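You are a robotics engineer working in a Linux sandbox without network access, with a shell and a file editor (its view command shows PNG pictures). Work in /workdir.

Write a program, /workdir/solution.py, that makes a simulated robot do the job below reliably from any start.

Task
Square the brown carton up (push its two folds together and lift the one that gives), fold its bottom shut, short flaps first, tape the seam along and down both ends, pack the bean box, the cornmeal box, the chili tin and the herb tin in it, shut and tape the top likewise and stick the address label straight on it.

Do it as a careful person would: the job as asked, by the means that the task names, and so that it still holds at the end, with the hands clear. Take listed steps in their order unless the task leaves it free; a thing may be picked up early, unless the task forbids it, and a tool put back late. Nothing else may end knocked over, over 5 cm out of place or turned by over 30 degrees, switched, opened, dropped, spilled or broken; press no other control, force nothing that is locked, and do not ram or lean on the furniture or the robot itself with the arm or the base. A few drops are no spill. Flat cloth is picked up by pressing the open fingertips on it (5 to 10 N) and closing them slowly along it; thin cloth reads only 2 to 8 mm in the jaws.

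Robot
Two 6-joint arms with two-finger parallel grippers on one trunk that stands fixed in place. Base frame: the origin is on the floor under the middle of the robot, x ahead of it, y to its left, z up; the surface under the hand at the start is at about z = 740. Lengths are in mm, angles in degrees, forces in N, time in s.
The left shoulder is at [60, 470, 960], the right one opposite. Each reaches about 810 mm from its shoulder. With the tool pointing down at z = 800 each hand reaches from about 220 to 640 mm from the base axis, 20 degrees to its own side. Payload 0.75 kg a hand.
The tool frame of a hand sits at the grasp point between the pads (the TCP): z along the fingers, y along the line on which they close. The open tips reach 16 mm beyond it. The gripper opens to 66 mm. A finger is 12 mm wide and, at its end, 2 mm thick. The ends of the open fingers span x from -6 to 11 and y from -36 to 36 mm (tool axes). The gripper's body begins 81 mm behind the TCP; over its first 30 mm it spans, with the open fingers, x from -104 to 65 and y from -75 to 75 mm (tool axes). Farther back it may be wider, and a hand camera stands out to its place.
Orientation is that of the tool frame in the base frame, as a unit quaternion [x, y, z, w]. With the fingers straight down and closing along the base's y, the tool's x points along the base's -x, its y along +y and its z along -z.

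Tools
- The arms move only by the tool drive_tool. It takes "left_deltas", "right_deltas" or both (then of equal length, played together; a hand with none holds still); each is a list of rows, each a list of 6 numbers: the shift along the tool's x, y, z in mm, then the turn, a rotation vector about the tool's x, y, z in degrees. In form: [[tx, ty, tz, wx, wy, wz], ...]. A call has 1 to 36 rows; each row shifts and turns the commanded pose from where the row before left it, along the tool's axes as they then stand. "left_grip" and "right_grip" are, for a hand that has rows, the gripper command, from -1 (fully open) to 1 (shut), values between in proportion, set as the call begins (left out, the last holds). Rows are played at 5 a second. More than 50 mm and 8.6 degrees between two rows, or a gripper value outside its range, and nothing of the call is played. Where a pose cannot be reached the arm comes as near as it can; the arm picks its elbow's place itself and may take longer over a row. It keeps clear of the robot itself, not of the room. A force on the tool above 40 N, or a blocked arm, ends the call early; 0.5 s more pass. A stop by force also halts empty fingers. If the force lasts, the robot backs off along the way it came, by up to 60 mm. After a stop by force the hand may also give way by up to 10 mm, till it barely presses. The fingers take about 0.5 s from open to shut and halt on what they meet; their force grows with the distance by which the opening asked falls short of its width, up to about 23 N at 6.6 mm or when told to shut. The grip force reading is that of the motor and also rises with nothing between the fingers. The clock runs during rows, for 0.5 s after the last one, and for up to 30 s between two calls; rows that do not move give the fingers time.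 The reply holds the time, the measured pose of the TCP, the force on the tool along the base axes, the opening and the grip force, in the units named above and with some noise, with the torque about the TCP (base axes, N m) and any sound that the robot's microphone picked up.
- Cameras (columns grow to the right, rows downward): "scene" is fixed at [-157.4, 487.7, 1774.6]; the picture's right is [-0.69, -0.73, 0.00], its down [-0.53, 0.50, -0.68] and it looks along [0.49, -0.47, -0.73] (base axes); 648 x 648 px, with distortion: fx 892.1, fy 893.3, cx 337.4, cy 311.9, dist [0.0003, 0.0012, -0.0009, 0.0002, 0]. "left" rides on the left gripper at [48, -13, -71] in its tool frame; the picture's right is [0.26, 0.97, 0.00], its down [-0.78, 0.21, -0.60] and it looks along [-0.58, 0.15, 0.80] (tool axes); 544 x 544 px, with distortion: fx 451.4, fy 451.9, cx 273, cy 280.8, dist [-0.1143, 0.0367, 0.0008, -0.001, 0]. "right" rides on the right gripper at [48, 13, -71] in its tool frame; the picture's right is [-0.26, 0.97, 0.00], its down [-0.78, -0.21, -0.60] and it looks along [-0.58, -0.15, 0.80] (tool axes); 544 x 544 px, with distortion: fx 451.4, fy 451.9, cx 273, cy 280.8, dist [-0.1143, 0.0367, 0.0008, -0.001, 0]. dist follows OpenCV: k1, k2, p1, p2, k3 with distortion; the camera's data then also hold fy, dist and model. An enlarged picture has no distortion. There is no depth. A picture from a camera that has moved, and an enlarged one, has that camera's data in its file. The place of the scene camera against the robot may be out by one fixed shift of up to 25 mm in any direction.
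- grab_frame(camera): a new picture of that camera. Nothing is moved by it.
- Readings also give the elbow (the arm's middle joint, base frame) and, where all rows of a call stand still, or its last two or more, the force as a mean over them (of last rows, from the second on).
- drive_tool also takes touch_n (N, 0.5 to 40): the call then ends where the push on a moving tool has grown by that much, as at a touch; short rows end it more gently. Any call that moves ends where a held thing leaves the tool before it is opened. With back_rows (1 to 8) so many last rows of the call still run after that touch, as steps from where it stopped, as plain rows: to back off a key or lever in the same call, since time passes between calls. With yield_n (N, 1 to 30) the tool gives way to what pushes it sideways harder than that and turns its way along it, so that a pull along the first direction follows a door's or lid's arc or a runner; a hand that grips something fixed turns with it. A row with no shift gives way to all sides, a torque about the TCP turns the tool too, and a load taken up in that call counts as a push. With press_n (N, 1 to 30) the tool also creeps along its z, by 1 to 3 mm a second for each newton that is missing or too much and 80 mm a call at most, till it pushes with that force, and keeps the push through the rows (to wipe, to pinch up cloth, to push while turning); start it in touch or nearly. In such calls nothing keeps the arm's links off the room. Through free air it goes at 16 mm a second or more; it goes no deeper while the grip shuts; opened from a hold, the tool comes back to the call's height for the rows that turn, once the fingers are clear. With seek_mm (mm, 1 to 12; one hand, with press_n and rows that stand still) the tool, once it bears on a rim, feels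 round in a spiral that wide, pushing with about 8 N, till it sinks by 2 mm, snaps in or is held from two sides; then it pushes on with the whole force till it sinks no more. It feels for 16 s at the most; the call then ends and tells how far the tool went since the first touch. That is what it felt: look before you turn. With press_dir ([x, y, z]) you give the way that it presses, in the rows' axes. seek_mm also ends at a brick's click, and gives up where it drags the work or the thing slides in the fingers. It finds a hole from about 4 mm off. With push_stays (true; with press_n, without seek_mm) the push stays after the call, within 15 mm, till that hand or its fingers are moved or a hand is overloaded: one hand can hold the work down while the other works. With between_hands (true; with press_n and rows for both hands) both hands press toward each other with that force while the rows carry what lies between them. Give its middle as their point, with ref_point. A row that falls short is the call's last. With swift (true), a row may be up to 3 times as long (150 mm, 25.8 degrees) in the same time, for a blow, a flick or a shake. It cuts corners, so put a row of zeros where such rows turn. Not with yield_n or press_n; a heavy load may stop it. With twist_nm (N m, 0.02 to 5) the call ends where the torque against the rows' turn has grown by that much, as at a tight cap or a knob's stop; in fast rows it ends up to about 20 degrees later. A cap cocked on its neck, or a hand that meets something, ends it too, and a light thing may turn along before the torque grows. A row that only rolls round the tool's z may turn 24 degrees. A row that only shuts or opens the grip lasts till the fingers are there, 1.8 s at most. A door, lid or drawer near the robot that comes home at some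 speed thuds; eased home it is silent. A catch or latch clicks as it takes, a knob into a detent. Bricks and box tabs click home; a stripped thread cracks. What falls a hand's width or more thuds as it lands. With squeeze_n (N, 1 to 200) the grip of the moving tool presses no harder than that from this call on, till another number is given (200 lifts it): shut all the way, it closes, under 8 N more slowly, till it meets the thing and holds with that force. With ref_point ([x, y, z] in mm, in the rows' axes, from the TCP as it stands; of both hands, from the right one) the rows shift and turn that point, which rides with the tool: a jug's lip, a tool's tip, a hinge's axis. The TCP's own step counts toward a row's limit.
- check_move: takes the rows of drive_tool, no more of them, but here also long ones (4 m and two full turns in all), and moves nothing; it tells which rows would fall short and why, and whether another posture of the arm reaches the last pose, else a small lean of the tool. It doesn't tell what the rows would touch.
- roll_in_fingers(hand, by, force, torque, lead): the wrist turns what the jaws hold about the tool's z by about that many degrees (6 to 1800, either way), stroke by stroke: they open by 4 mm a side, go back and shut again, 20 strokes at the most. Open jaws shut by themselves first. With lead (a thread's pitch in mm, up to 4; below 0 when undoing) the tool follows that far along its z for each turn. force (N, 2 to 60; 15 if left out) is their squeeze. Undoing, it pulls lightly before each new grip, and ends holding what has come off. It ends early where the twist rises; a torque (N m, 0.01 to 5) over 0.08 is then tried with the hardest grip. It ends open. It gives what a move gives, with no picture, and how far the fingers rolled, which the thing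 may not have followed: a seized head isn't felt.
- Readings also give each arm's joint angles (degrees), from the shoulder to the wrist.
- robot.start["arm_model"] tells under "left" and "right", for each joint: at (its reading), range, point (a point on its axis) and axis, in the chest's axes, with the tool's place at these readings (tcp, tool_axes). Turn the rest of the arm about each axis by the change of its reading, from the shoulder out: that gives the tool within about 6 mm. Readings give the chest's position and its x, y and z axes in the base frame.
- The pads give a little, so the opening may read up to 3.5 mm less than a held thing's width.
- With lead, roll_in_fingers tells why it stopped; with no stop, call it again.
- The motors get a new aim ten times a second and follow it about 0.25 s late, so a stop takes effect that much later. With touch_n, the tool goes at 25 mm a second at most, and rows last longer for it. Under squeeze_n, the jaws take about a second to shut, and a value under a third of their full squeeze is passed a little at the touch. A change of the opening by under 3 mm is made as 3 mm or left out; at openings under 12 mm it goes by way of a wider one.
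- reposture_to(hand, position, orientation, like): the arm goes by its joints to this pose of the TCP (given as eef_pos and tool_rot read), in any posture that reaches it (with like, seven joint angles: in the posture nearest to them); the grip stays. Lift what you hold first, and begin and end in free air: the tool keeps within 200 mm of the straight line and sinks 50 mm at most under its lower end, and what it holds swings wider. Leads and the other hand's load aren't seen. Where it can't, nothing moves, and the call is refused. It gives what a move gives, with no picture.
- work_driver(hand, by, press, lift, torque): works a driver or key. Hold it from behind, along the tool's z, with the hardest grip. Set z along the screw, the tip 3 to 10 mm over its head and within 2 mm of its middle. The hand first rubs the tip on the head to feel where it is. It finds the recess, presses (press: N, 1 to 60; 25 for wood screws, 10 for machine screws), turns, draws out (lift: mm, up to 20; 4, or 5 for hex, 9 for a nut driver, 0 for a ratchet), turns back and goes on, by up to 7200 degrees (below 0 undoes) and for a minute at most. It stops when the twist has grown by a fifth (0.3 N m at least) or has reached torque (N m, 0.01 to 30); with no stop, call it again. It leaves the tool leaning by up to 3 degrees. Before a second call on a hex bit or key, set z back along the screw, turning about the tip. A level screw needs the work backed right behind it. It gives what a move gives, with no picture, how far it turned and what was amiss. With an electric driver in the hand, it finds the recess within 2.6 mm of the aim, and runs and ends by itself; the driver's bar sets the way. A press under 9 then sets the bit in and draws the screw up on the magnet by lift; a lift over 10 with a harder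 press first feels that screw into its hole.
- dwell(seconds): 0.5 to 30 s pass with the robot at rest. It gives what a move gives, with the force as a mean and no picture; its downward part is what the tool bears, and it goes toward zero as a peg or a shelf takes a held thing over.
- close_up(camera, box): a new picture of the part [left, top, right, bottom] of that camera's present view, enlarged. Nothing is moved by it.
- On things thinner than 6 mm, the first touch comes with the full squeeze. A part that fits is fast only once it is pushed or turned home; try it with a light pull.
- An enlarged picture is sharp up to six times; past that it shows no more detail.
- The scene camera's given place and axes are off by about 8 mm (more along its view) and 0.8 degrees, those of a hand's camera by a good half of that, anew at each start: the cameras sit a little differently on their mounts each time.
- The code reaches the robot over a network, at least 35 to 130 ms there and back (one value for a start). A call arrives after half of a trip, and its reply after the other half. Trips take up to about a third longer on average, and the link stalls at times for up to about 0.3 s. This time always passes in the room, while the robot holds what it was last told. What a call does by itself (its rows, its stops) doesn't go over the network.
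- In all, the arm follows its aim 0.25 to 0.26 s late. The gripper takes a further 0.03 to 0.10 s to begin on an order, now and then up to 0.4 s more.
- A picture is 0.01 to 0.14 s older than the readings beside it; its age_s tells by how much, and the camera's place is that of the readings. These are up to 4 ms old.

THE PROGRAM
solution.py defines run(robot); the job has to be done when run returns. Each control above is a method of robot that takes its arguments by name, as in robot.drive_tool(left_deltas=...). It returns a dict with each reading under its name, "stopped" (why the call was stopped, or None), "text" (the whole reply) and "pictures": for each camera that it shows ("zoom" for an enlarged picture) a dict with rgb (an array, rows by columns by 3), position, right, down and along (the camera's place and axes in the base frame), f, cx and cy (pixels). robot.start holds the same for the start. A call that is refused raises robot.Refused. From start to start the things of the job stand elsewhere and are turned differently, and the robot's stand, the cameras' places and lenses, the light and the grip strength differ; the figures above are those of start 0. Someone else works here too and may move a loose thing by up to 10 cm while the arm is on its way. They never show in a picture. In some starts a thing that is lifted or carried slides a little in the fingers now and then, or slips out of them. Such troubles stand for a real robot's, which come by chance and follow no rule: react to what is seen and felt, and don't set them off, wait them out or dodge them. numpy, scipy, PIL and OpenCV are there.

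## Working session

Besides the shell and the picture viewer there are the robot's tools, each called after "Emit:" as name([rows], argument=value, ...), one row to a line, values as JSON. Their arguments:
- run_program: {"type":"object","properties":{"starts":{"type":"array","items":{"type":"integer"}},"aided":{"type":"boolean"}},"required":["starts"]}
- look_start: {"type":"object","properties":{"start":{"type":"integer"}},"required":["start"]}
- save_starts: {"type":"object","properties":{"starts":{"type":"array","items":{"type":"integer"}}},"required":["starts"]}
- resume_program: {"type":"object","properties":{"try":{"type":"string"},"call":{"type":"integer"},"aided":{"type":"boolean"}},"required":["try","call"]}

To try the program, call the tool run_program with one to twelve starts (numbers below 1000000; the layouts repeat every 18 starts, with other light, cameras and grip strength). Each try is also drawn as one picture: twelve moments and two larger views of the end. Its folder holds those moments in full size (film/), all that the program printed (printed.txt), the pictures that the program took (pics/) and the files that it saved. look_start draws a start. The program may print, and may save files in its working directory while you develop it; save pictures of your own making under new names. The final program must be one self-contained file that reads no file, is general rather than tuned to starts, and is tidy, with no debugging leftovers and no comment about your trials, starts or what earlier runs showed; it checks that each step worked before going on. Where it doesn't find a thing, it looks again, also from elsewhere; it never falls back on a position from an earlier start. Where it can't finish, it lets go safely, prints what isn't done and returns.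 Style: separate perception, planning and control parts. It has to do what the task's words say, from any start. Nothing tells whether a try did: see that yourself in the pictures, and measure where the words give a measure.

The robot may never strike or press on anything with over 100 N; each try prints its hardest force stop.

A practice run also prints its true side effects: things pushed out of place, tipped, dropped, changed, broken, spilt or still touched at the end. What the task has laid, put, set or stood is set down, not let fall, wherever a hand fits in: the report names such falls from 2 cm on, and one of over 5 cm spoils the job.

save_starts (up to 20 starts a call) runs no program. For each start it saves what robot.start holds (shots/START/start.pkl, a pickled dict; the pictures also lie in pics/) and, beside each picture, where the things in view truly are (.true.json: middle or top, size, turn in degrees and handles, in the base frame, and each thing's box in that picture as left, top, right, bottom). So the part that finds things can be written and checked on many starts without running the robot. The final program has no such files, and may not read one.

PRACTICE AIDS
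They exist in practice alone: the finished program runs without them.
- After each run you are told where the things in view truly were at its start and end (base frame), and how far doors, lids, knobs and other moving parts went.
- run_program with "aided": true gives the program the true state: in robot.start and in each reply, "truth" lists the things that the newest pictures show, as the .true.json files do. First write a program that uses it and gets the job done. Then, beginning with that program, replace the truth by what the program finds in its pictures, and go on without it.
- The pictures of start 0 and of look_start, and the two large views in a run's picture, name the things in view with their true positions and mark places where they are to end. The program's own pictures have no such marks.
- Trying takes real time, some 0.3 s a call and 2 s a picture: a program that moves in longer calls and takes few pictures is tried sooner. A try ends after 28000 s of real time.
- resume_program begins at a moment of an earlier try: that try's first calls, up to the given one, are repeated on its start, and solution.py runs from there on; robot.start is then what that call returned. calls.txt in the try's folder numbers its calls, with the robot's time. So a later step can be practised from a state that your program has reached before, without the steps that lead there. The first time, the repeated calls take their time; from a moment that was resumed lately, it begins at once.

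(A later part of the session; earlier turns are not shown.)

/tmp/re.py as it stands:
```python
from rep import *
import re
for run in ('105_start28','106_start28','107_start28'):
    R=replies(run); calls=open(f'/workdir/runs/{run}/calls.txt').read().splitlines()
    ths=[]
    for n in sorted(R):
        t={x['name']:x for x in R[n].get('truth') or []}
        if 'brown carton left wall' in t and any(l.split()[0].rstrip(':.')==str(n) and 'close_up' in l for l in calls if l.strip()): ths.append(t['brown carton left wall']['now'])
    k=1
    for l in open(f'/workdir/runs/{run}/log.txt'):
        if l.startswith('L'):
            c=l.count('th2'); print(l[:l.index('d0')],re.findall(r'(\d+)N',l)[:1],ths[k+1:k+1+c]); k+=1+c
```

```bash
cd /workdir && cat parts/65_skills.py && sed -n 1,110p parts/45_finding.py
```

```text
# ======================================================================================================================
# Skills: perception, planning and control joined
# ======================================================================================================================

PARKED = vec(-10, -20, 120, 0, 60, 0)
OVERVIEWS = {"left": [(27, 8, 84, -20, 104, -48), (33, 16, 75, 14, 110, 20), (28, 42, 31, 26, 106, 81),
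                      (46, 40, 36, 25, 109, 69), (42, 41, 37, 25, 86, 86)],
             "right": [(-37, 15, 73, 2, 113, -23), (-6, 16, 75, -3, 114, -22), (18, 21, 68, 8, 115, 5),
                       (56, 35, 45, -24, 110, -85)]}
# Postures that differ in every joint while the camera stays on the table.
CALIBRATION_POSTURES = {
    "left": [(-6, 32, 86, 66, 98, 57), (45, 45, 30, 27, 69, 43), (21, 38, 63, 47, 76, 130), (31, -26, 157, 131, 28, 24),
             (28, 40, 31, 4, 116, -94), (93, 36, 74, -66, 94, -107), (74, 50, 55, -91, 48, -119),
             (91, -2, 123, -70, 53, -147), (78, 62, 38, -75, 84, -18), (54, 24, 105, 165, 15, -103)],
    "right": [(27, 47, 65, 67, 76, 55), (39, 46, 30, 28, 103, 19), (75, 54, 48, -52, 101, 59), (76, 7, 148, -91, 80, 23),
              (66, 58, 43, -76, 107, -62), (74, 15, 128, -100, 54, -158), (87, 48, 47, -57, 79, -160),
              (-30, 10, 127, 66, 63, -116), (-17, 19, 125, 79, 72, -83), (17, -25, 136, 86, 20, 47)]}
# Where each kind of thing is sought: the middle of a square and half its side.
SEARCH = {**dict.fromkeys(GOODS, (level(450, 100, TABLE), 330)), "label": (level(500, 120, TABLE), 220),
          "tape gun": (level(540, -580, TABLE), 240), "flat carton": (level(400, -160, TABLE), 250)}


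class Worker:
    """Moves about the scene, looks at it and carries small things."""

    def __init__(self, robot):
        self.hands, self.scene = Hands(robot), Scene()
        self.arms = self.hands.arms
        self.casts = dict.fromkeys(HANDS, np.zeros(2))

    def space(self, hand, without=(), opening=None):
        return Space(self.arms[hand], self.scene.blocks(without), self.arms[OTHER[hand]], opening)

    def spaces(self, without=(), more=()):
        """The room of each arm while the other one is out of its way."""
        return {hand: Space(self.arms[hand], [*self.scene.blocks(without), *more], opening=GRASP_OPENING) for hand in HANDS}

    def travel(self, hand, goal, opening=None, without=()):
        """Goes round all that is in the way to a tool pose or a posture."""
        arm = self.arms[hand]
        q = arm.chain.solve(goal) if isinstance(goal, Pose) else goal
        if slack(q) < -1:
            raise Trouble(f"a pose is out of the {hand} arm's reach")
        if arm.adrift:
            self.hands.anchor(hand)
        way, arm.trim = self.space(hand, without, opening).route(q), np.zeros(6)
        self.hands.move({hand: way}, step=40, turn=7.5, opening=None if opening is None else {hand: opening})
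        if self.hands.pose(hand).gap(arm.aim)[0] > 25:
            self.hands.anchor(hand)

    def park(self, *hands):
        for hand in hands:
            if np.abs(self.arms[hand].q - PARKED).max() > 5:
                self.travel(hand, PARKED)

    def back_off(self, hand):
        """Draws a hand out of whatever it is at, the way that leaves it most room."""
        arm, pose = self.arms[hand], self.hands.pose(hand)
        space = self.space(hand, [arm.load.name] if arm.load else [])
        if space.clearances(self.hands.joints(hand))[0] < Space.MARGIN:
            ways = [[pose.ahead(-back * share).moved(Z * rise * share) for share in (0.3, 0.6, 1)]
                    for back, rise in ((70, 0), (50, 60), (0, 110))]
            postures = [[arm.chain.solve(step, np.sign(arm.q[4])) for step in way] for way in ways]
            rooms = [space.clearances(way).sum() if min(map(slack, way)) > -3 else -np.inf for way in postures]
            self.hands.move({hand: ways[np.argmax(rooms)]}, step=12)

    def snap(self, hand):
        picture = self.hands.robot.grab_frame(camera=hand)["pictures"][hand]
        view = View(picture, hand, self.hands.joints_read(hand), self.hands.opening(hand))
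        view.cast = self.casts[hand]
        view.place(self.hands.pose(hand), self.arms[hand].mount)
        other = self.arms[OTHER[hand]]
        centres, radii = other.chain.balls(self.hands.joints(other.hand), other.tool_balls())
        view.hide(centres[0], radii)
        return view

    def look(self, hand, target, azimuth, tilt, distance):
        """A view of a point from about one direction, in the handiest posture that has room."""
        arm, space, options = self.arms[hand], self.space(hand, opening=FULL_OPENING), []
        for cost, pose in gazes(hand, target, azimuth, tilt, distance):
            q = arm.chain.solve(pose)
            if slack(q) > 4:
                options.append((cost + norm((q - arm.q) * (1, 1, 1, 0.5, 0.5, 0.4)) / 4, q))
        for _, q in sorted(options, key=lambda option: option[0]):
            if space.clearances(q)[0] > Space.MARGIN:
                self.travel(hand, q, FULL_OPENING)
                return self.snap(hand)
        raise Trouble(f"the {hand} hand has no room to look from")

    def tour(self, postures):
        """Views from each hand's postures, one hand after the other."""
        views = []
        for hand in HANDS:
            self.park(OTHER[hand])
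            for q in postures[hand]:
                self.travel(hand, vec(*q), FULL_OPENING)
                views.append(self.snap(hand))
        return views

    def survey(self):
        """Calibrates arms and cameras on the marks of the scene, and finds all the things."""
        views = self.tour({hand: OVERVIEWS[hand] + CALIBRATION_POSTURES[hand] for hand in HANDS})
        self.park("right")
        errors, marks = calibrate(views)
        tops = marks[np.abs(marks[:, 2] - TABLE - GOODS_HEIGHT - 1) < 9, 2]
        rise = Z * (np.median(tops) - TABLE - GOODS_HEIGHT if len(tops) > 10 else 0)
        for hand, arm in self.arms.items():
            arm.q, arm.chain.shoulder = arm.q - arm.offsets + errors[hand][0], arm.nominal.shoulder - rise
            arm.offsets, arm.mount = errors[hand]
            own = [view for view in views if view.hand == hand]
            self.casts[hand] = np.median([np.median(view.chroma()[view.open > 0], 0) for view in own], 0)
            for view in own:
                view.cast = self.casts[hand]
                view.place(arm.chain.pose(view.joints + arm.offsets), arm.mount)
        for name, kind in KINDS.items():
            self.scene.spots[name] = find(views, kind, *SEARCH[name]) or self.seek(name)
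        self.scene.fixed, self.scene.bare = [find_leaflet(marks - rise)], bare_places(views, self.scene.spots["flat carton"])

    def seek(self, name):
        """Looks the table over for a thing."""
        for postures in (OVERVIEWS, CALIBRATION_POSTURES):
            spot = find(self.tour(postures), KINDS[name], *SEARCH[name])
            if spot is not None:
                return spot
        raise Trouble(f"the {name} is not to be seen")

    def relocate(self, hand, name):
        """Finds a thing again that is not where it was last seen; a second view shows what the fingers hid in the first."""
        kind, spot, views = KINDS[name], self.scene.spots[name], []
        middle = np.mean([points.mean(0) for _, _, points in kind.marks], 0)
        for azimuth in (-45, -110):
            views.append(self.look(hand, (spot or self.scene.spots[name]) @ middle, azimuth * SIDE[hand], 12, 400))
            spot = find(views, kind, self.scene.spots[name], 200)
        self.scene.spots[name] = spot or self.seek(name)

    def verify(self, view, name):
        """Corrects a thing's spot from a near view; raises Trouble where it has been moved."""
        spot = find([view], KINDS[name], self.scene.spots[name], 15, 12)
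        if spot is None:
            self.relocate(view.hand, name)
            raise Trouble(f"the {name} was not where it had been")
        self.scene.spots[name] = spot
        return spot

    def reach_round(self, hand, pose):
        """Takes the open fingers round a thing; where one lands on it, tries again a little to that side. Gives the pose."""
        hands = self.hands
        for _ in range(4):
            hands.move({hand: pose}, step=12)
            lever = -hands.moment(hand) @ pose.x
            if abs(lever) < 0.2 or (pose.p - hands.pose(hand).p) @ pose.z < 4:
                return pose
            hands.move({hand: pose.ahead(-35)})
            pose = pose.moved(4.5 * np.sign(lever) * pose.y)
            hands.move({hand: pose.ahead(-35)})
        raise Trouble("the fingers do not get round it")

    def grasp(self, hand, load, *forces):
        """Shuts a hand on a thing with one force after the other. It counts as held even if that is cut short."""
        try:
            for force in forces:
                self.hands.grip(hand, 0, squeeze_n=force)
        finally:
            self.arms[hand].load, self.arms[hand].opening = load, WIDTHS[load.name]

    def pick(self, hand, name, grasp, skew=BASE):
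        """Lifts a box or tin off the table; grasp is the tool's pose in its frame once it is held."""
        body = blocks_of(GOODS[name], grasp.inv())[0]
        self.travel(hand, hover(self.scene.spots[name] @ skew @ grasp), FULL_OPENING)
        pose = self.verify(self.snap(hand), name) @ skew @ grasp
        self.hands.move({hand: pose.ahead(-40)}, opening={hand: GRASP_OPENING if skew is BASE else FULL_OPENING})
        self.hands.settle(hand)
        pose = self.reach_round(hand, pose)
        self.grasp(hand, Load(name, grasp, body.balls(), 1.2, body.pose.p), 12)
        self.hands.move({hand: [pose.moved(Z * 15), pose.moved(Z * 70)]}, step=15)
        self.check_hold(hand)

    def check_hold(self, hand):
        """Where a hand has lost its load, finds that again and raises Trouble."""
        arm = self.arms[hand]
        name, held = arm.load.name, self.hands.pose(hand) @ arm.load.grasp.inv()
        if not -8 < self.hands.opening(hand) - WIDTHS[name] < 6:
            arm.load, self.scene.spots[name] = None, level(*held.p[:2], TABLE, held.yaw)
            self.hands.grip(hand, FULL_OPENING)
            self.relocate(hand, name)
            raise Trouble(f"the {name} is not in the hand")

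    def set_down(self, hand, place):
        name, pose = self.arms[hand].load.name, place @ self.arms[hand].load.grasp
        self.travel(hand, pose.moved(Z * 70), without=[name])
        self.check_hold(hand)
        self.hands.move({hand: pose.moved(Z * 12)}, step=20)
        self.hands.move({hand: pose}, step=5)
        self.arms[hand].load, self.scene.spots[name] = None, place
        self.hands.grip(hand, GRASP_OPENING)
        self.hands.move({hand: [pose.ahead(-40), hover(pose)]})

    def shift(self, name, places):
        """Takes a box or tin to one of the places; False if no hand can."""
        plan = plan_shift(self.spaces([name]), name, self.scene.spots[name], places)
        if plan is None:
            return False
        hand, skew, grasp, place = plan
        self.park(OTHER[hand])
        self.pick(hand, name, grasp, skew)
        self.set_down(hand, place)
        return True

    def bring(self, name, space, grasps, room):
        """Takes a box or tin out of a room to where the arm of a space can get it, if need be by way of another place."""
        def places(arm_space, choice, blocks):
            return (place for place in free_places(self.scene, name, blocks) if best_grasp(arm_space, place, choice)[0] > 9)

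        if self.shift(name, places(space, grasps, room)):
            return True
        left, plumb = self.spaces([name])["left"], goods_grasps(name, [0])
        flat = blocks_of(FLAT, self.scene.spots["flat carton"]) if "flat carton" in self.scene.spots else []
        return (best_grasp(left, self.scene.spots[name], plumb)[0] <= 6
                and self.shift(name, places(left, plumb, [Box(block.pose, -block.half - 25, block.half + 25) for block in flat]))
                and self.shift(name, places(space, grasps, room)))
# ======================================================================================================================
# Perception: finding the things
# ======================================================================================================================

def plan_picture(views, tint, grid):
    """The mean of a tint over the views that see each point of a level grid; near and steep views count most."""
    total, weights = np.zeros(grid.shape[:2]), np.full(grid.shape[:2], 1e-12)
    for view in views:
        pixels, reach = view.project(grid), view.pose.p - grid
        weight = (view.sample(view.open, pixels) > 0.99) * (reach[..., 2] / np.sum(reach ** 2, -1)) ** 2
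        total += weight * view.sample(view.tint(tint), pixels)
        weights += weight
    return (total / weights).astype(np.float32)


def slide(views, marks, about, span, turns, cell):
    """Slides a pattern of marks over the plan near a level frame; gives the frame where it fits best and its score."""
    size = int(max(norm(points[:, :2]).max() for _, _, points in marks) / cell) + 1
    ticks = cell * np.arange(-size - int(span / cell), size + int(span / cell) + 1)
    grid = about.p + np.stack(np.meshgrid(ticks, ticks, [0], indexing="ij"), -1)[:, :, 0]
    layers = {(tint, points[0, 2]) for tint, _, points in marks}
    plans = {(tint, z): cv2.GaussianBlur(plan_picture(views, tint, grid + Z * z), (0, 0), 0.7) for tint, z in layers}
    best = -np.inf, about
    for turn in turns:
        kernels = {layer: np.zeros((2 * size + 1,) * 2, np.float32) for layer in layers}
        for tint, weight, points in marks:
            cells = np.round(points @ rot(Z, about.yaw + turn).T / cell).astype(int) + size
            np.add.at(kernels[tint, points[0, 2]], (cells[:, 0], cells[:, 1]), weight / len(points))
        scores = sum(cv2.filter2D(plans[layer], -1, kernels[layer]) for layer in layers)[size:-size, size:-size]
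        i, j = np.unravel_index(scores.argmax(), scores.shape)
        if scores[i, j] > best[0]:
            best = float(scores[i, j]), level(*grid[size + i, size + j], about.yaw + turn)
    return best[::-1]


def find(views, kind, about, span, swing=180):
    """Where a thing of a kind stands within span of a level frame; None if it is not seen there."""
    reach = max(norm(points[:, :2]).max() for _, _, points in kind.marks)
    swing, step = min(swing, kind.period / 2), np.degrees(kind.cell / reach)
    spot, _ = slide(views, kind.marks, about, span, np.arange(-swing, swing + step, 1.5 * step), kind.cell)
    turns = np.linspace(-1, 1, 13) * step if kind.period else [0]
    spot, score = slide(views, kind.marks, spot, 1.5 * kind.cell, turns, max(0.7, kind.cell / 5))
    return spot if score > kind.least else None


def bare_places(views, flat):
    """Points of the table, 10 mm apart, that were seen and have no wooden tray near them; flat is the carton's spot."""
    grid = np.stack(np.meshgrid(np.arange(240, 700, 10), np.arange(-200, 520, 10), [TABLE + 10], indexing="ij"), -1)[:, :, 0]
    seen = np.any([view.sees(grid) for view in views], 0)
    brown = plan_picture(views, "brown", grid) * (blocks_of(FLAT, flat)[0].distance(grid) > 10)
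    wooden = ndimage.binary_opening(ndimage.uniform_filter(brown, 3) > 0.3, np.ones((7, 7)))
    return grid[seen & ~ndimage.binary_dilation(wooden, iterations=2)][:, :2]


def outline(view, solids):
    """Points on the outer outline of convex solids, as mixes of their corners, with their pixels and outward normals."""
    mask, pixels, first, rows = np.zeros((view.size,) * 2, np.float32), view.project(np.vstack(solids)), 0, []
    for corners in solids:
        view.fill(mask, corners)
        ring = first + cv2.convexHull(pixels[first:first + len(corners)].astype(np.float32), returnPoints=False)[:, 0]
        for a, b in zip(ring, np.roll(ring, -1)):
            count = int(min(norm(pixels[b] - pixels[a]), 900) / 9 + 0.5)
            rows += [(a, b, (k + 0.5) / count) for k in range(count)]
        first += len(corners)
    a, b, share = np.reshape(rows, (-1, 3)).T
    a, b, corner = a.astype(int), b.astype(int), np.eye(first)
    mix = corner[a] * (1 - share[:, None]) + corner[b] * share[:, None]
    places, normals = view.project(mix @ np.vstack(solids)), unit((pixels[b] - pixels[a])[:, ::-1] * (1, -1))
    keep = np.ones(len(places), bool)
    for out in (-5, 2, 6):
        probe = places + out * normals
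        keep &= (view.sample(view.open, probe) > 0.99) & ((view.sample(mask, probe) < 0.5) | (out < 0))
    return mix[keep], places[keep], normals[keep]


def edge_offsets(view, tint, places, normals, reach):
    """How far along each normal the tint ends; nan where it shows no edge within reach."""
    steps = np.arange(-reach - 4, reach + 5)
    pixels = places[:, None] + steps[:, None] * normals[:, None]
    profile = view.sample(view.tint(tint), pixels)
    drop = -ndimage.gaussian_filter1d(profile, 1.3, order=1) * (view.sample(view.open, pixels + 4 * normals[:, None]) > 0.99)
    peak = 4 + np.argmax((drop * np.exp(-0.5 * (steps / reach) ** 2))[:, 4:-4], 1)
    before, top, after = (drop[np.arange(len(drop)), peak + k] for k in (-1, 0, 1))
    fine = (after - before) / np.maximum(2 * (2 * top - before - after), 1e-6)
    return np.where((top > 0.06) & (top >= np.maximum(before, after)), steps[peak] + fine, np.nan)


def likeness(views, tint, solids):
    """By how much the tint that solids cover in the views outweighs the lack of it, as a share of the pictures."""
    total = 0.0
    for view in views:
        mask = np.zeros((view.size // 4,) * 2, np.float32)
        for corners in solids:
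            view.fill(mask, corners)
        total += np.mean(mask * view.open[2::4, 2::4] * (2 * np.minimum(1.5 * view.tint(tint)[2::4, 2::4], 1) - 1))
    return total


def climb(views, tint, model, starts, spread):
    """Steps a model's values for as long as its likeness to the views grows; the first of the starts is expected."""
    def merit(values):
        return likeness(views, tint, model(values)) - 6e-4 * np.sum(np.abs(values - vec(*starts[0])) / spread)

    best, values = max(((merit(start), vec(*start)) for start in starts), key=lambda pair: pair[0])
    for size in (1, 0.5, 0.25):
        for _ in range(8):
            trials = [values + sign * size * step for step in np.diag(spread) for sign in (-1, 1)]
            merits = [merit(trial) for trial in trials]
            if max(merits) < best + 1e-4:
                break
```

```bash
cd /workdir && cat dev/stage.py dev/tp.py dev/ed.py
```

```text
"""runs stages of the Job with checkpoints; resumes by matching robot.start"""
from h import *
import glob,re
_fit=sol.fit_outline
def _logged(*a,**k):
    r=_fit(*a,**k); log('   fit',r[0],'+-',r[1],round(r[2],2)); return r
sol.fit_outline=_logged
def checkpoint(P,J,name):
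    H=J.hands; r,rep=H.robot,H.reply; H.robot=None; H.reply={a:b for a,b in rep.items() if a not in('pictures','text')}
    with open(f'ck_{P.calls:04d}_{name}.pkl','wb') as f: pickle.dump((H.reply['time'],H.reply['left_joint angles']+H.reply['right_joint angles']),f); pickle.dump((P.calls,name,J.__dict__,P.truth),f)
    H.robot,H.reply=r,rep; log(f'== CK {P.calls} before {name} t={rep["time"]}')
def begin(robot):
    s=os.getcwd().split('_start')[-1]; st=robot.start
    P=Proxy(robot); J=Job(P); name=None
    if st['time']>0:
        best=None
        for f in sorted(glob.glob(f'/workdir/runs/*_start{s}/ck_*.pkl')):
            with open(f,'rb') as fh: t,q=pickle.load(fh)
            e=abs(t-st['time'])+np.abs(vec(*q)-(st['left_joint angles']+st['right_joint angles'])).sum()
            if best is None or e<=best[0]: best=e,f
        with open(best[1],'rb') as fh: pickle.load(fh); P.calls,name,d,P.truth=pickle.load(fh)
        J.__dict__.update(d); J.hands.robot=P; J.hands.reply=st; log('resumed',best)
    P.hands=J.hands; P.scene=None
    f=f'/workdir/runs/scene_{s}.pkl'
    if 'scene' in (st.get('pictures') or {}) and st['time']==0: pickle.dump({a:b for a,b in st['pictures']['scene'].items()},open(f,'wb'))
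    if os.path.exists(f): P.scene=dv.View(pickle.load(open(f,'rb')))
    return P,J,name
def report(P,J):
    K=J.scene.carton; f=J.scene.spots.get('flat carton')
    P.peek((K.pose.p-Z*40) if K else f.p-Y*60 if f else vec(400,-100,740),330); P.carton()
    if K: log('   est',K.pose.p,'yaw',round(K.pose.yaw,1),'corner',round(K.corner,1),K.upper)
    elif f: log('   est',f.p,round(f.yaw-90,1))
def stages(robot,names,until=None,loud=(),tape=None,init=None):
    P,J,first=begin(robot)
    if tape is not None:
        import tp; tp.watch(P,J,tape)
    if init: init(P,J)
    names=names[names.index(first) if first else 0:]
    for n in names:
        if n!=first and n!='survey': P.quiet=True; J.hands.call('dwell',seconds=0.5); checkpoint(P,J,n)
        if n==until: break
        P.quiet=n not in loud
        try: getattr(J,n)() if isinstance(n,str) else n(P,J)
        except Trouble as e: log('TROUBLE',n,e,[f'{f.name}:{f.lineno}' for f in traceback.extract_tb(e.__traceback__)[1:]]); report(P,J); break
        report(P,J)
    else: P.quiet=True; J.hands.call('dwell',seconds=0.5); checkpoint(P,J,'end')
    return P,J

def whole(robot,until=None,loud=(),tape=False,init=None,start=None):
    """all STEPS, checkpoints named by number"""
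    P,J,first=begin(robot); t0=time.time()
    if tape is not None:
        import tp; tp.watch(P,J,tape)
    if init: init(P,J)
    k0=int(first[:2]) if first else 0
    if start is not None: k0=start
    for k,(what,n) in list(enumerate(STEPS))[k0:]:
        if k!=k0: P.quiet=True; J.hands.call('dwell',seconds=0.5); checkpoint(P,J,f'{k:02d}{n}')
        if k==until: break
        P.quiet=n not in loud; P.step=k
        try: J.attempt(getattr(J,n)) if hasattr(J,'attempt') else getattr(J,n)()
        except Trouble as e:
            log('TROUBLE',n,e,[f'{f.name}:{f.lineno}' for f in traceback.extract_tb(e.__traceback__)[1:]]); report(P,J)
            if hasattr(J,'give_up'): J.give_up()
            break
        report(P,J)
    else: log('ALL DONE',J.hands.reply['time'])
    log('real time',round(time.time()-t0),'cpu',round(time.process_time()))
    return P,J
from stage import *
def held(slant,x=-184,z=-7): return Pose((x,32.6,z),axes(lean(X,slant),x=-X))
def gun_true(P,K):
    t=P.truth['red tape gun']; c=vec(*t['centre']); d=vec(*t['handles'][0])-c
    return c,d
def gun_fit(P,J):
    from scipy.optimize import least_squares
    H=J.hands; t=P.truth['red tape gun']; T=H.pose('right'); c=T.inv()@vec(*t['centre']); h=T.inv()@vec(*t['handles'][0])
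    def G(v): return Pose(v[2:],rot(Z,v[1])@held(v[0]).R.T)
    def res(v): g=G(v); return np.r_[g@vec(-141.5,50.5,0)-c,g@vec(-234.6,32.6,0)-h]
    v=least_squares(res,np.r_[35,0,GUN_HELD.inv().p]).x
    return v,T@G(v),G(v).inv().p
def glog(P,J,tag=''):
    H=J.hands; t=P.truth['red tape gun']; T=H.pose('right'); v,G,tcp=gun_fit(P,J); K=J.scene.carton
    c=vec(*P.truth['brown carton inside']['top']); g=level(c[0],c[1],K.pose.p[2],wrap(P.truth['brown carton']['yaw']-K.pose.yaw,180)+K.pose.yaw).inv()@G
    log(f'  {tag} slant {v[0]:.0f} rock {v[1]:.0f} tcp',tcp.round().astype(int),'roller',g.p.round().astype(int),'tilt %.0f yaw %.0f'%(np.degrees(g.z[2]),np.degrees(g.z[0])),'e',(T.p-H.arms['right'].aim.p).round().astype(int),'Mz %.2f'%(vec(*H.reply['right_moment'])@T.z),'F',H.force('right').round().astype(int),H.opening('right'),*H.sounds.split(),c[:2].astype(int)); H.sounds=''
def wound(K,place,Hd,wind,force):
    G=gun_at(K,*place); T=G@Hd
    return Push(T.turned(G.z,wind),K.pose.R@vec(*force),G.p)

def watch(P,J,every=False):
    """logs each roll with the places of its rips"""
    H=J.hands
    def see(t,x=0):
        if 'red tape gun' in P.truth: K=J.scene.carton; P.peek(K.pose.p+Z*40+X*x*.7,260); glog(P,J,t)
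    _roll=Job.roll
    def roll(s,carton,face,places,force,*a):
        k=0 if face==TOP else 1; out=['R' if H.heard('rip') else '']
        try:
            for n,(p,(r,ah)) in enumerate(zip(places,_roll(s,carton,face,places,force,*a))):
                out.append(f"{p[k]:.0f}{'R' if H.heard('rip') else ''}"+(f"({ah:.0f})" if n%4==0 else '')); H.sounds=H.sounds.replace('rip','')
                if n in(1,8,25) or (every and face==TOP and n%2): see(f'at {p[k]:.0f}',p[0])
                yield r,ah
        finally: log('  roll','FLNRT'[face],*out)
    Job.roll=roll
    _tc=sol.tape_contrast; got=[]
    def tc(v,s): c=_tc(v,s); got.append(c); return c
    sol.tape_contrast=tc
    _st=Job.sight_tape
    def st(s):
        got.clear(); b=_st(s); log('  contrasts',' '.join(f'{100*c:.0f}' for c in got),'| bare',{'FLNRT'[f]:len(v) for f,v in b.items()}); return b
    Job.sight_tape=st
    _sl=sol.slide
    def slide(v,m,a,span,*r):
        o=_sl(v,m,a,span,*r)
        if span<10 and getattr(P,'step',0)>0: log('   find',m[0][0],o[0].p,round(o[0].yaw,1),'score',round(o[1],2))
        return o
    sol.slide=slide
    _rc=Job.recover
    def attempt(s,step):
        for retry in range(s.RETRIES+1):
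            try:
                if retry: s.recover()
                return step()
            except Trouble as e:
                log('  RETRY',P.calls,e,[f'{f.name}:{f.lineno}' for f in traceback.extract_tb(e.__traceback__)[1:]])
                if J.scene.carton is not None or J.lying is not None: report(P,J)
                if retry==s.RETRIES: raise
    Job.attempt=attempt
    _ro=Space.route
    def route(s,goal):
        try: return _ro(s,goal)
        except Trouble: pickle.dump((s,goal),open(f'route_{P.calls}.pkl','wb')); raise
    Space.route=route
    _rr=Worker.reach_round
    def rr(s,h,p):
        o=_rr(s,h,p)
        if o is not p: log('  reach_round shifted',(o.p-p.p)@p.y)
        return o
    Worker.reach_round=rr
    return see
import re
def sub(f,a,b,n=1):
    s=open(f).read(); assert a in s,(f,a); open(f,'w').write(s.replace(a,b,n))
def block(f,start,end,new):
    s=open(f).read(); i=s.index(start); j=s.index(end,i) if end else len(s); open(f,'w').write(s[:i]+new+s[j:])
```

```bash
cd /workdir && cat parts/30_things.py && sed -n 110,183p parts/45_finding.py
```

```text
# ======================================================================================================================
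# Models: the things
# ======================================================================================================================

TABLE = 740.0
BASE = Pose()
TABLE_BLOCK, PLATFORM = Box(BASE, (150, -1200, 0), (1200, 1200, TABLE)), Box(BASE, (-500, -700, 0), (185, 700, 830))
COLUMNS = [Box(Pose(Chain(hand).shoulder), (-55, -55, -130), (55, 55, 60)) for hand in HANDS]

FAR, LEFT, NEAR, RIGHT, TOP = range(5)
CARD, HALF_LENGTH, HALF_WIDTH, WALL, FLAP = 3.5, 110.0, 75.0, 101.0, 75.5
# Tape is heard to come off the gun once for each stretch of about this length. It goes so far down each end.
TAPE_STRETCH, END_TAPE = 18.3, 50.0


class Carton:
    """The carton as panels. Its frame sits amid the rim that is worked on, z out of that end and x along the seam.

    corner is the angle between the walls (90 when square); upper and lower are the flaps' angles at that end and at
    the other one, 0 in line with their walls and 90 shut.
    """

    def __init__(self, pose, corner=90.0, upper=(0, 0, 0, 0), lower=(0, 0, 0, 0)):
        self.pose, self.corner, self.upper, self.lower = pose, corner, vec(*upper), vec(*lower)

    @classmethod
    def lying(cls, spot, corner):
        """On a long wall, whose middle and long edge the level frame spot gives, its bottom flaps toward -x."""
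        middle = vec(-WALL / 2, -HALF_WIDTH * cosd(corner), CARD + HALF_WIDTH * sind(corner))
        return cls(spot @ Pose(middle, axes(-X, x=Y)), corner)

    @classmethod
    def standing(cls, spot, corner, upper, upright):
        """On its shut bottom, or else on its top flaps, over the level frame spot."""
        height = WALL + (CARD / 2 if upright else FLAP)
        return cls(spot @ Pose(Z * height), corner, upper, [90 * upright] * 4)

    def wall(self, side):
        """The frame amid a wall's upper hinge: y along it, x outward. Also the wall's half length and its inset."""
        across = vec(cosd(self.corner), sind(self.corner), 0)
        out, middle, half, inset = ((np.cross(across, Z), X * HALF_LENGTH, HALF_WIDTH, CARD) if side in (FAR, NEAR)
                                    else (Y, across * HALF_WIDTH, HALF_LENGTH, 0))
        sign = 1 if side in (FAR, LEFT) else -1
        return self.pose @ Pose(sign * (middle + out * CARD / 2) - Z * inset, axes(Z, x=sign * out)), half, inset

    def hinge(self, side):
        return self.wall(side)[0]

    def flap(self, side, angle=None):
        frame, half, inset = self.wall(side)
        turn = Pose(R=rot(Y, -(self.upper[side] if angle is None else angle)))
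        half -= 3 if inset else 1
        return Box(frame @ turn, (-CARD / 2, -half, 0), (CARD / 2, half, FLAP))

    def body(self):
        """The walls, and the lower flaps with them."""
        panels = []
        for side in range(4):
            frame, half, inset = self.wall(side)
            depth = WALL - 2 * inset
            panels.append(Box(frame, (-CARD / 2, -half, -depth), (CARD / 2, half, 0)))
            half -= 3 if inset else 1
            panels.append(Box(frame @ Pose(-Z * depth, rot(Y, self.lower[side])), (-CARD / 2, -half, -FLAP),
                              (CARD / 2, half, 0)))
        return panels

    def blocks(self, without=()):
        return self.body() + [self.flap(side) for side in range(4) if side not in without]

    def solids(self):
        return [block.corners() for block in self.blocks()]

    def stretches(self, face):
        """Frames amid each stretch of tape on a face, x out of the face and y across the tape."""
        if face == TOP:
            middles = np.arange(TAPE_STRETCH / 2 - HALF_LENGTH, HALF_LENGTH, TAPE_STRETCH)
            return [self.pose @ Pose((along, 0, CARD / 2), axes(X, x=Z)) for along in middles]
        return [self.hinge(face) @ Pose((CARD / 2, 0, CARD - END_TAPE * share)) for share in (1 / 6, 1 / 2, 5 / 6)]

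    def with_flaps(self, angles):
        """The same carton with the upper flaps of a dict at other angles."""
        return Carton(self.pose, self.corner, [angles.get(side, self.upper[side]) for side in range(4)], self.lower)


def rectangle(x, y, z, middle=(0, 0)):
    """Points round a level rectangle of these half sides."""
    along, across = np.arange(-x, x, 1.0), np.arange(-y, y, 1.0)
    sides = [(t, y) for t in along] + [(-t, -y) for t in along] + [(x, -t) for t in across] + [(-x, t) for t in across]
    return np.c_[np.add(sides, middle), np.full(len(sides), z)]


def circle(radius, z, middle=(0, 0), count=90):
    angles = np.linspace(0, 360, count, endpoint=False)
    return np.c_[middle[0] + radius * cosd(angles), middle[1] + radius * sind(angles), np.full(count, z)]


# A kind of loose thing, in a level frame on the table: blocks that hold it, the marks of its top (tint, weight,
# points), the turn after which it looks the same, the cell that it is sought with and the least score of a find.
Kind = namedtuple("Kind", "blocks marks period cell least")
GOODS_HEIGHT, GOODS_WIDTH, LABEL_HEIGHT, GUN_HEIGHT = 40.0, 50.0, 75.5, 29.0


def goods_kind(hue, length):
    """A box or, as long as it is wide, a tin: a white top in a coloured frame."""
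    def ring(inset):
        if length == GOODS_WIDTH:
            return circle(GOODS_WIDTH / 2 - inset, GOODS_HEIGHT)
        return rectangle(length / 2 - inset, GOODS_WIDTH / 2 - inset, GOODS_HEIGHT)

    marks = [(hue, 1, ring(1.5)), (hue, -0.8, ring(5.5)), ("bright", 0.6, ring(5.5)), ("bright", -0.6, ring(1.5))]
    block = (-length / 2, -GOODS_WIDTH / 2, 0), (length / 2, GOODS_WIDTH / 2, GOODS_HEIGHT)
    return Kind([block], marks, 0 if length == GOODS_WIDTH else 180, 2.5, 0.55)


GOODS = {"bean box": goods_kind("blue", 105), "cornmeal box": goods_kind("yellow", 105),
         "chili tin": goods_kind("red", 50), "herb tin": goods_kind("green", 50)}

# The label on its feeder: the frame lies under the label's middle, x from its free end toward the feeder.
LABEL = Kind([((-36, -61, 0), (87, 61, LABEL_HEIGHT)), ((-57, -38, LABEL_HEIGHT - 4), (0, 38, LABEL_HEIGHT))],
             [("bright", 1, rectangle(55, 36, LABEL_HEIGHT)), ("bright", -0.7, rectangle(59, 40, LABEL_HEIGHT)),
              ("bright", -0.6, rectangle(46, 49, LABEL_HEIGHT, (26, 0))[46 + 46:])], 360, 3.0, 0.2)

STUCK_LABEL = Kind([], [("bright", 1, rectangle(55, 36, 0)), ("bright", -1, rectangle(60, 41, 0))], 180, 3.0, 0.25)

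# The tape gun on its side: the frame lies under the roller, x from the handle toward the roller, y toward the roll.
HANDLE, HANDLE_WIDTH, ROLL = (-230, 32.6), 22.0, (-108.5, 58)
GUN = Kind([((-295, 21, 13), (-165, 44, 45)), ((-165, 3, 0), (-53, 113, 58)), ((-60, -12, 0), (12, 45, 58))],
           [("red", 1, rectangle(62, 8, 45, HANDLE)), ("red", -0.5, rectangle(68, 14, 45, HANDLE)),
            ("red", 1, circle(33, 56, ROLL)), ("red", -1, circle(41, 56, ROLL))], 360, 4.0, 0.6)

# The flat carton, in the frame of Carton.lying.
FLAT = Kind([((-126, -262, 0), (126, 112, 12))],
            [("brown", 1, rectangle(120, 180, 8, (0, -75))), ("brown", -1, rectangle(133, 192, 8, (0, -75)))], 180, 6.0, 0.4)


KINDS = {**GOODS, "label": LABEL, "tape gun": GUN, "flat carton": FLAT}
WIDTHS = {**dict.fromkeys(GOODS, GOODS_WIDTH), "label": 0, "tape gun": HANDLE_WIDTH}

# Until the table has been seen, all of it counts as laden, and its far side as walled off.
UNSEEN = [Box(BASE, (150, -1200, 0), (1200, 1200, 835)), Box(Pose((570, 0, TABLE), rot(Y, 12)), (0, -900, 0), (300, 900, 340))]


def blocks_of(kind, spot):
    return [Box(spot, low, high) for low, high in kind.blocks]


class Scene:
    """What is known of the room: fixed blocks, the spot of each loose thing on the table, and the opened carton."""

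    def __init__(self):
        self.fixed, self.spots, self.carton, self.bare = UNSEEN, {}, None, None

    def blocks(self, without=()):
        """All that is in the way, but for the named things; "table" and "carton" may be named too."""
        blocks = [PLATFORM, *COLUMNS] + self.fixed + ([] if "table" in without else [TABLE_BLOCK])
        blocks += [block for name, spot in self.spots.items() if name not in without for block in blocks_of(KINDS[name], spot)]
        return blocks if self.carton is None or "carton" in without else blocks + self.carton.blocks()
                break
            best, values = max(merits), trials[np.argmax(merits)]
    return values


def fit_outline(views, tint, model, guess, spread, reaches=(20, 14, 9, 6, 5, 5)):
    """Bends a model's outline onto the edges of a tint.

    model gives the solids for some values; these start from guess and are known to about spread.
    Gives the values, how uncertain they remain, and the share of the outline that lies on an edge.
    """
    guess, spread = vec(*guess), vec(*spread)
    values = guess.copy()
    for reach in reaches:
        solids = model(values)
        nudged = [np.vstack(model(values + 0.01 * change)) for change in np.diag(spread)]
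        slopes, misses = [], []
        for view in views:
            mix, places, normals = outline(view, solids)
            misses.append(edge_offsets(view, tint, places, normals, reach))
            slopes.append(np.stack([np.sum((view.project(mix @ c) - places) * normals, 1) / 0.01 for c in nudged], 1))
        slopes, misses = np.vstack(slopes), np.concatenate(misses)
        found, step, scale = np.isfinite(misses), np.zeros(len(values)), reach / 4
        misses = np.nan_to_num(misses)
        for _ in range(4):
            weights = found / (1 + ((misses - slopes @ step) / scale) ** 2) / (12 * scale ** 2)
            normal = slopes.T @ (weights[:, None] * slopes) + np.eye(len(values))
            step = np.linalg.solve(normal, slopes.T @ (weights * misses) + (guess - values) / spread)
        values += step * spread
    agreeing = np.sum(found & (np.abs(misses - slopes @ step) < 4)) / max(len(misses), 30)
    return values, spread * np.sqrt(np.diag(np.linalg.inv(normal))), agreeing


def find_carton(views, build, starts, spread):
    """The values for which build gives the carton that the views show; None if its outline does not agree."""
    def model(values):
        return build(values).solids()

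    values, _, agreeing = fit_outline(views, "brown", model, climb(views, "brown", model, starts, spread), spread)
    return values if agreeing > 0.6 else None


def align(view, carton):
    """The carton shifted a little, so that its outline lies on that in one view."""
    def build(shift):
        return Carton(carton.pose.moved(shift), carton.corner, carton.upper, carton.lower)

    return build(fit_outline([view], "brown", lambda shift: build(shift).solids(), (0, 0, 0), (5, 5, 3), (12, 8, 5))[0])


def tape_contrast(view, stretch):
    """How much the middle of a stretch differs from the card on both sides, in hue or by glare; nan if it is not in view."""
    bands = np.array([[stretch @ vec(0, middle + y, z) for y in range(-5, 6) for z in range(-3, 4)]
                      for middle in (-38, -12, 12, 38)])
    if not view.sees(bands).all() or stretch.x @ unit(view.pose.p - stretch.p) < 0.15:
        return np.nan
    pixels = view.project(bands)
    red, green, blue = (np.log(np.median(view.sample(view.rgb[..., k], pixels), 1) + 8) for k in range(3))
    warmth, light = (np.sort(value[1:3] - value[[0, 3]]) for value in (red - blue, green))
    return max(warmth[0], -warmth[1], light[0] - 0.1)


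def find_leaflet(points):
    """A block round the upright sheet that most of the high marks beyond the things lie on."""
    high = points[(points[:, 2] > TABLE + 15) & (points[:, 0] > 560) & (points[:, 0] < 950)]
    trios = high[np.random.default_rng(0).integers(len(high), size=(300, 3))]
    normals = unit(np.cross(trios[:, 1] - trios[:, 0], trios[:, 2] - trios[:, 0]))
    near = np.abs(normals @ high.T - np.sum(normals * trios[:, 0], 1)[:, None]) < 3
    sheet = high[near[np.argmax(near.sum(1) * (np.abs(normals[:, 0]) > 0.5))]]
    back = np.linalg.svd(sheet - sheet.mean(0), full_matrices=False)[2][2]
    back *= np.sign(back[0])
    frame = Pose(sheet.mean(0), axes(Z - back * back[2], x=back))
    local = frame.inv() @ sheet
    return Box(frame, local.min(0) - (0, 45, 120), local.max(0) + (120, 45, 30))
```

```bash
cd /workdir && cat parts/60_control.py parts/00_head.py
```

```text
# ======================================================================================================================
# Control
# ======================================================================================================================

Push = namedtuple("Push", "pose force point")
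Load = namedtuple("Load", "name grasp balls weight centre")


class Stopped(Trouble):
    """The robot ended a move early."""


class Arm:
    """One arm: its calibration, where it is meant to be, and the command that gets its soft joints there."""

    GIVE = vec(0.77, 0.29, 0.29, 0.85, 0.45, 1.0)
    SAG = vec(0, 0.135, 0.16, 0.85, 0.55, 1.0)
    FRICTION = vec(0.2, 0.43, 0.44, 0.22, 0.1, 0.3)

    def __init__(self, hand):
        self.hand = hand
        self.nominal, self.chain = Chain(hand), Chain(hand)
        self.offsets, self.mount = np.zeros(6), Pose()
        self.q = self.command = self.load = None
        self.opening = FULL_OPENING
        self.strain, self.lead, self.trim = np.zeros((3, 6))
        self.adrift = True

    @property
    def aim(self):
        return self.chain.pose(self.q)

    def tool_balls(self, opening=None):
        balls = gripper_balls(self.hand, self.opening if opening is None else opening)
        return balls if self.load is None else np.r_[balls, self.load.balls]

    def waypoint(self, goal, before):
        """Joint angles and the strain beyond them for a Pose, a Push or a posture."""
        if isinstance(goal, np.ndarray):
            return np.r_[goal, np.zeros(6)]
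        q = self.chain.solve(goal.pose if isinstance(goal, Push) else goal, np.sign(before[4]))
        if slack(q) < -3:
            raise Trouble(f"a pose is out of the {self.hand} arm's reach")
        strain = self.GIVE * self.chain.torques(q, goal.force, goal.point) if isinstance(goal, Push) else np.zeros(6)
        return np.r_[q, strain]

    def between(self, first, last, straight, count):
        """Waypoints after the first up to the last, along a straight line of the tool or of the joints."""
        shares = np.arange(1, count + 1) / count
        points = first + shares[:, None] * (last - first)
        if straight:
            start, end = self.chain.pose(first[:6]), self.chain.pose(last[:6])
            points[:, :6] = [self.waypoint(start.blend(end, share), first)[:6] for share in shares]
        return points

    def setting(self, q):
        """The joint command that holds a true posture against the weight of the arm and of its load."""
        sag = self.SAG * self.chain.own_weight(q)
        if self.load is not None:
            sag += self.GIVE * self.chain.torques(q, -self.load.weight * Z, self.chain.pose(q) @ self.load.centre)
        return q - self.offsets - sag + self.trim

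    def order(self, point):
        """Takes a waypoint on as the aim; gives the pose to command, with a lead against the joints' friction."""
        self.lead = np.clip(self.lead + 4 * (point[:6] - self.q), np.minimum(self.lead, -self.FRICTION), np.maximum(self.lead, self.FRICTION))
        self.q, self.strain = point[:6], point[6:]
        return self.nominal.pose(self.setting(self.q) + self.strain + self.lead)

    def row_to(self, command):
        step = self.command.inv() @ command
        self.command = command
        return np.r_[step.p, rotvec(step.R)].tolist()


class Hands:
    """Moves both arms in calibrated coordinates and keeps the newest readings."""

    ROWS, ROW_SHIFT, ROW_TURN = 36, 48.0, 8.3

    def __init__(self, robot):
        self.robot, self.reply = robot, robot.start
        self.arms = {hand: Arm(hand) for hand in HANDS}
        self.sounds = ""
        for hand in HANDS:
            self.adopt(hand)

    def joints_read(self, hand):
        return np.delete(vec(*self.reply[hand + "_joint angles"]), 2)

    def joints(self, hand):
        return self.joints_read(hand) + self.arms[hand].offsets

    def pose(self, hand):
        return self.arms[hand].chain.pose(self.joints(hand))

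    def force(self, hand):
        return vec(*self.reply[hand + "_ft_force"])

    def moment(self, hand):
        return vec(*self.reply[hand + "_moment"])

    def opening(self, hand):
        return self.reply[hand + "_opening"]

    def heard(self, sound):
        return sound in str(self.reply.get("heard"))

    def call(self, tool, **arguments):
        try:
            self.reply = getattr(self.robot, tool)(**arguments)
        except self.robot.Refused as refusal:
            raise Trouble(f"{tool} was refused: {refusal}") from refusal
        self.sounds += str(self.reply.get("heard") or "") + " "
        return self.reply

    def adopt(self, hand):
        """Goes on from where the arm is read to be, when its command is not known."""
        arm = self.arms[hand]
        arm.q, arm.command, arm.adrift = self.joints(hand), arm.nominal.pose(self.joints_read(hand)), True
        arm.strain, arm.lead, arm.trim = np.zeros((3, 6))

    def anchor(self, hand, q=None):
        """Goes by the joints to a posture in free air, which also makes the command known again."""
        arm = self.arms[hand]
        q = arm.q if q is None else q
        setting = arm.setting(q)
        command = arm.nominal.pose(setting)
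        self.call("reposture_to", hand=hand, position=command.p.tolist(), like=np.insert(setting, 2, 0).tolist(),
                  orientation=Rotation.from_matrix(command.R).as_quat().tolist())
        arm.q, arm.command, arm.adrift = q, command, False
        arm.strain, arm.lead = np.zeros((2, 6))

    def move(self, goals, step=30.0, turn=6.0, hold=0, opening=None, **options):
        """Takes each named hand through its goals, both in step: straight to a Pose or Push, by joints to a posture.

        A row goes no farther than step and turn; hold adds still rows; opening gives hands a new opening at the start.
        """
        goals = {hand: way if isinstance(way, list) else [way] for hand, way in goals.items()}
        tracks = {hand: [np.r_[self.arms[hand].q, self.arms[hand].strain]] for hand in goals}
        for leg in range(max(map(len, goals.values()))):
            legs, count = {}, 1
            for hand, way in goals.items():
                arm, goal, first = self.arms[hand], way[min(leg, len(way) - 1)], tracks[hand][-1]
                legs[hand] = first, arm.waypoint(goal, first), not isinstance(goal, np.ndarray)
                probe = np.r_[[first], arm.between(*legs[hand], 4)]
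                poses = [arm.chain.pose(point[:6] + point[6:]) for point in probe]
                shift, angle = 4 * np.max([a.gap(b) for a, b in zip(poses, poses[1:])], 0)
                swing = 4 * np.abs(np.diff(probe[:, :6], axis=0)).max()
                count = max(count, int(np.ceil(max(shift / step, angle / turn, swing / 12) - 0.01)))
            for hand in goals:
                tracks[hand] += list(self.arms[hand].between(*legs[hand], count))
        for hand, track in tracks.items():
            if np.abs(np.diff(np.array(track)[:, :6], axis=0)).max() > 60:
                raise Trouble(f"the {hand} wrist would have to turn over on the way")
        self.play({hand: track[1:] + track[-1:] * hold for hand, track in tracks.items()}, opening or {}, options)

    def play(self, tracks, opening, options):
        rows = {hand: [] for hand in tracks}
        for points in zip(*tracks.values()):
            orders = {hand: self.arms[hand].order(point) for hand, point in zip(tracks, points)}
            sizes = [vec(*self.arms[hand].command.gap(order)) / (self.ROW_SHIFT, self.ROW_TURN)
                     for hand, order in orders.items()]
            for parts in range(int(np.max(sizes)) + 1, 0, -1):
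                for hand, order in orders.items():
                    rows[hand].append(self.arms[hand].row_to(self.arms[hand].command.blend(order, 1 / parts)))
        for hand, width in opening.items():
            self.arms[hand].opening = width
            options[hand + "_grip"] = 1 - 2 * width / FULL_OPENING
        for start in range(0, len(next(iter(rows.values()))), self.ROWS):
            reply = self.call("drive_tool", **{hand + "_deltas": rows[hand][start:start + self.ROWS] for hand in rows},
                              **options)
            why = reply["stopped"] or next((key for key in reply if "out of reach" in key), None)
            if why:
                for hand in HANDS if reply["stopped"] else tracks:
                    self.adopt(hand)
                raise Stopped(why)
        if "press_n" in options:
            for hand in tracks:
                self.adopt(hand)

    def grip(self, hand, width, **options):
        """Opens or shuts a hand where it is; gives the opening reached."""
        arm = self.arms[hand]
        self.play({hand: [np.r_[arm.q, arm.strain]] * 4}, {hand: width}, options)
        return self.opening(hand)

    def withdraw(self, hand, shift):
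        """Shifts a hand from where it is read to be."""
        self.move({hand: self.pose(hand).moved(shift)})

    def settle(self, *hands):
        """Takes out what the joints fall short by in free air; half of it counts as friction and half as a lasting error."""
        for _ in range(4):
            if all(self.pose(hand).gap(self.arms[hand].aim)[0] < 1.3 for hand in hands):
                return
            for hand in hands:
                arm = self.arms[hand]
                lack = arm.q - self.joints(hand)
                lack[np.abs(lack) < 0.08] = 0
                lead = np.sign(lack) * np.maximum(arm.lead * np.sign(lack), 0.6 * arm.FRICTION)
                arm.lead = np.clip(np.where(lack, lead, arm.lead) + 0.4 * lack, -1, 1)
                arm.trim = np.clip(arm.trim + 0.4 * lack, -0.6, 0.6)
            self.move({hand: self.arms[hand].q for hand in hands}, hold=1)
"""Squares a carton up, tapes its bottom, packs it, tapes its top and labels it.

The file has five parts: geometry, models (of the arms and of the things), perception, planning and control; the
job that uses them comes last. Lengths are in mm, angles in degrees and forces in N, all in the base frame.
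"""
import contextlib
import itertools
from collections import namedtuple

import cv2
import numpy as np
from scipy import ndimage, sparse
from scipy.sparse.csgraph import dijkstra
from scipy.spatial import cKDTree
from scipy.spatial.transform import Rotation


class Trouble(Exception):
    """A step did not go as planned."""
```

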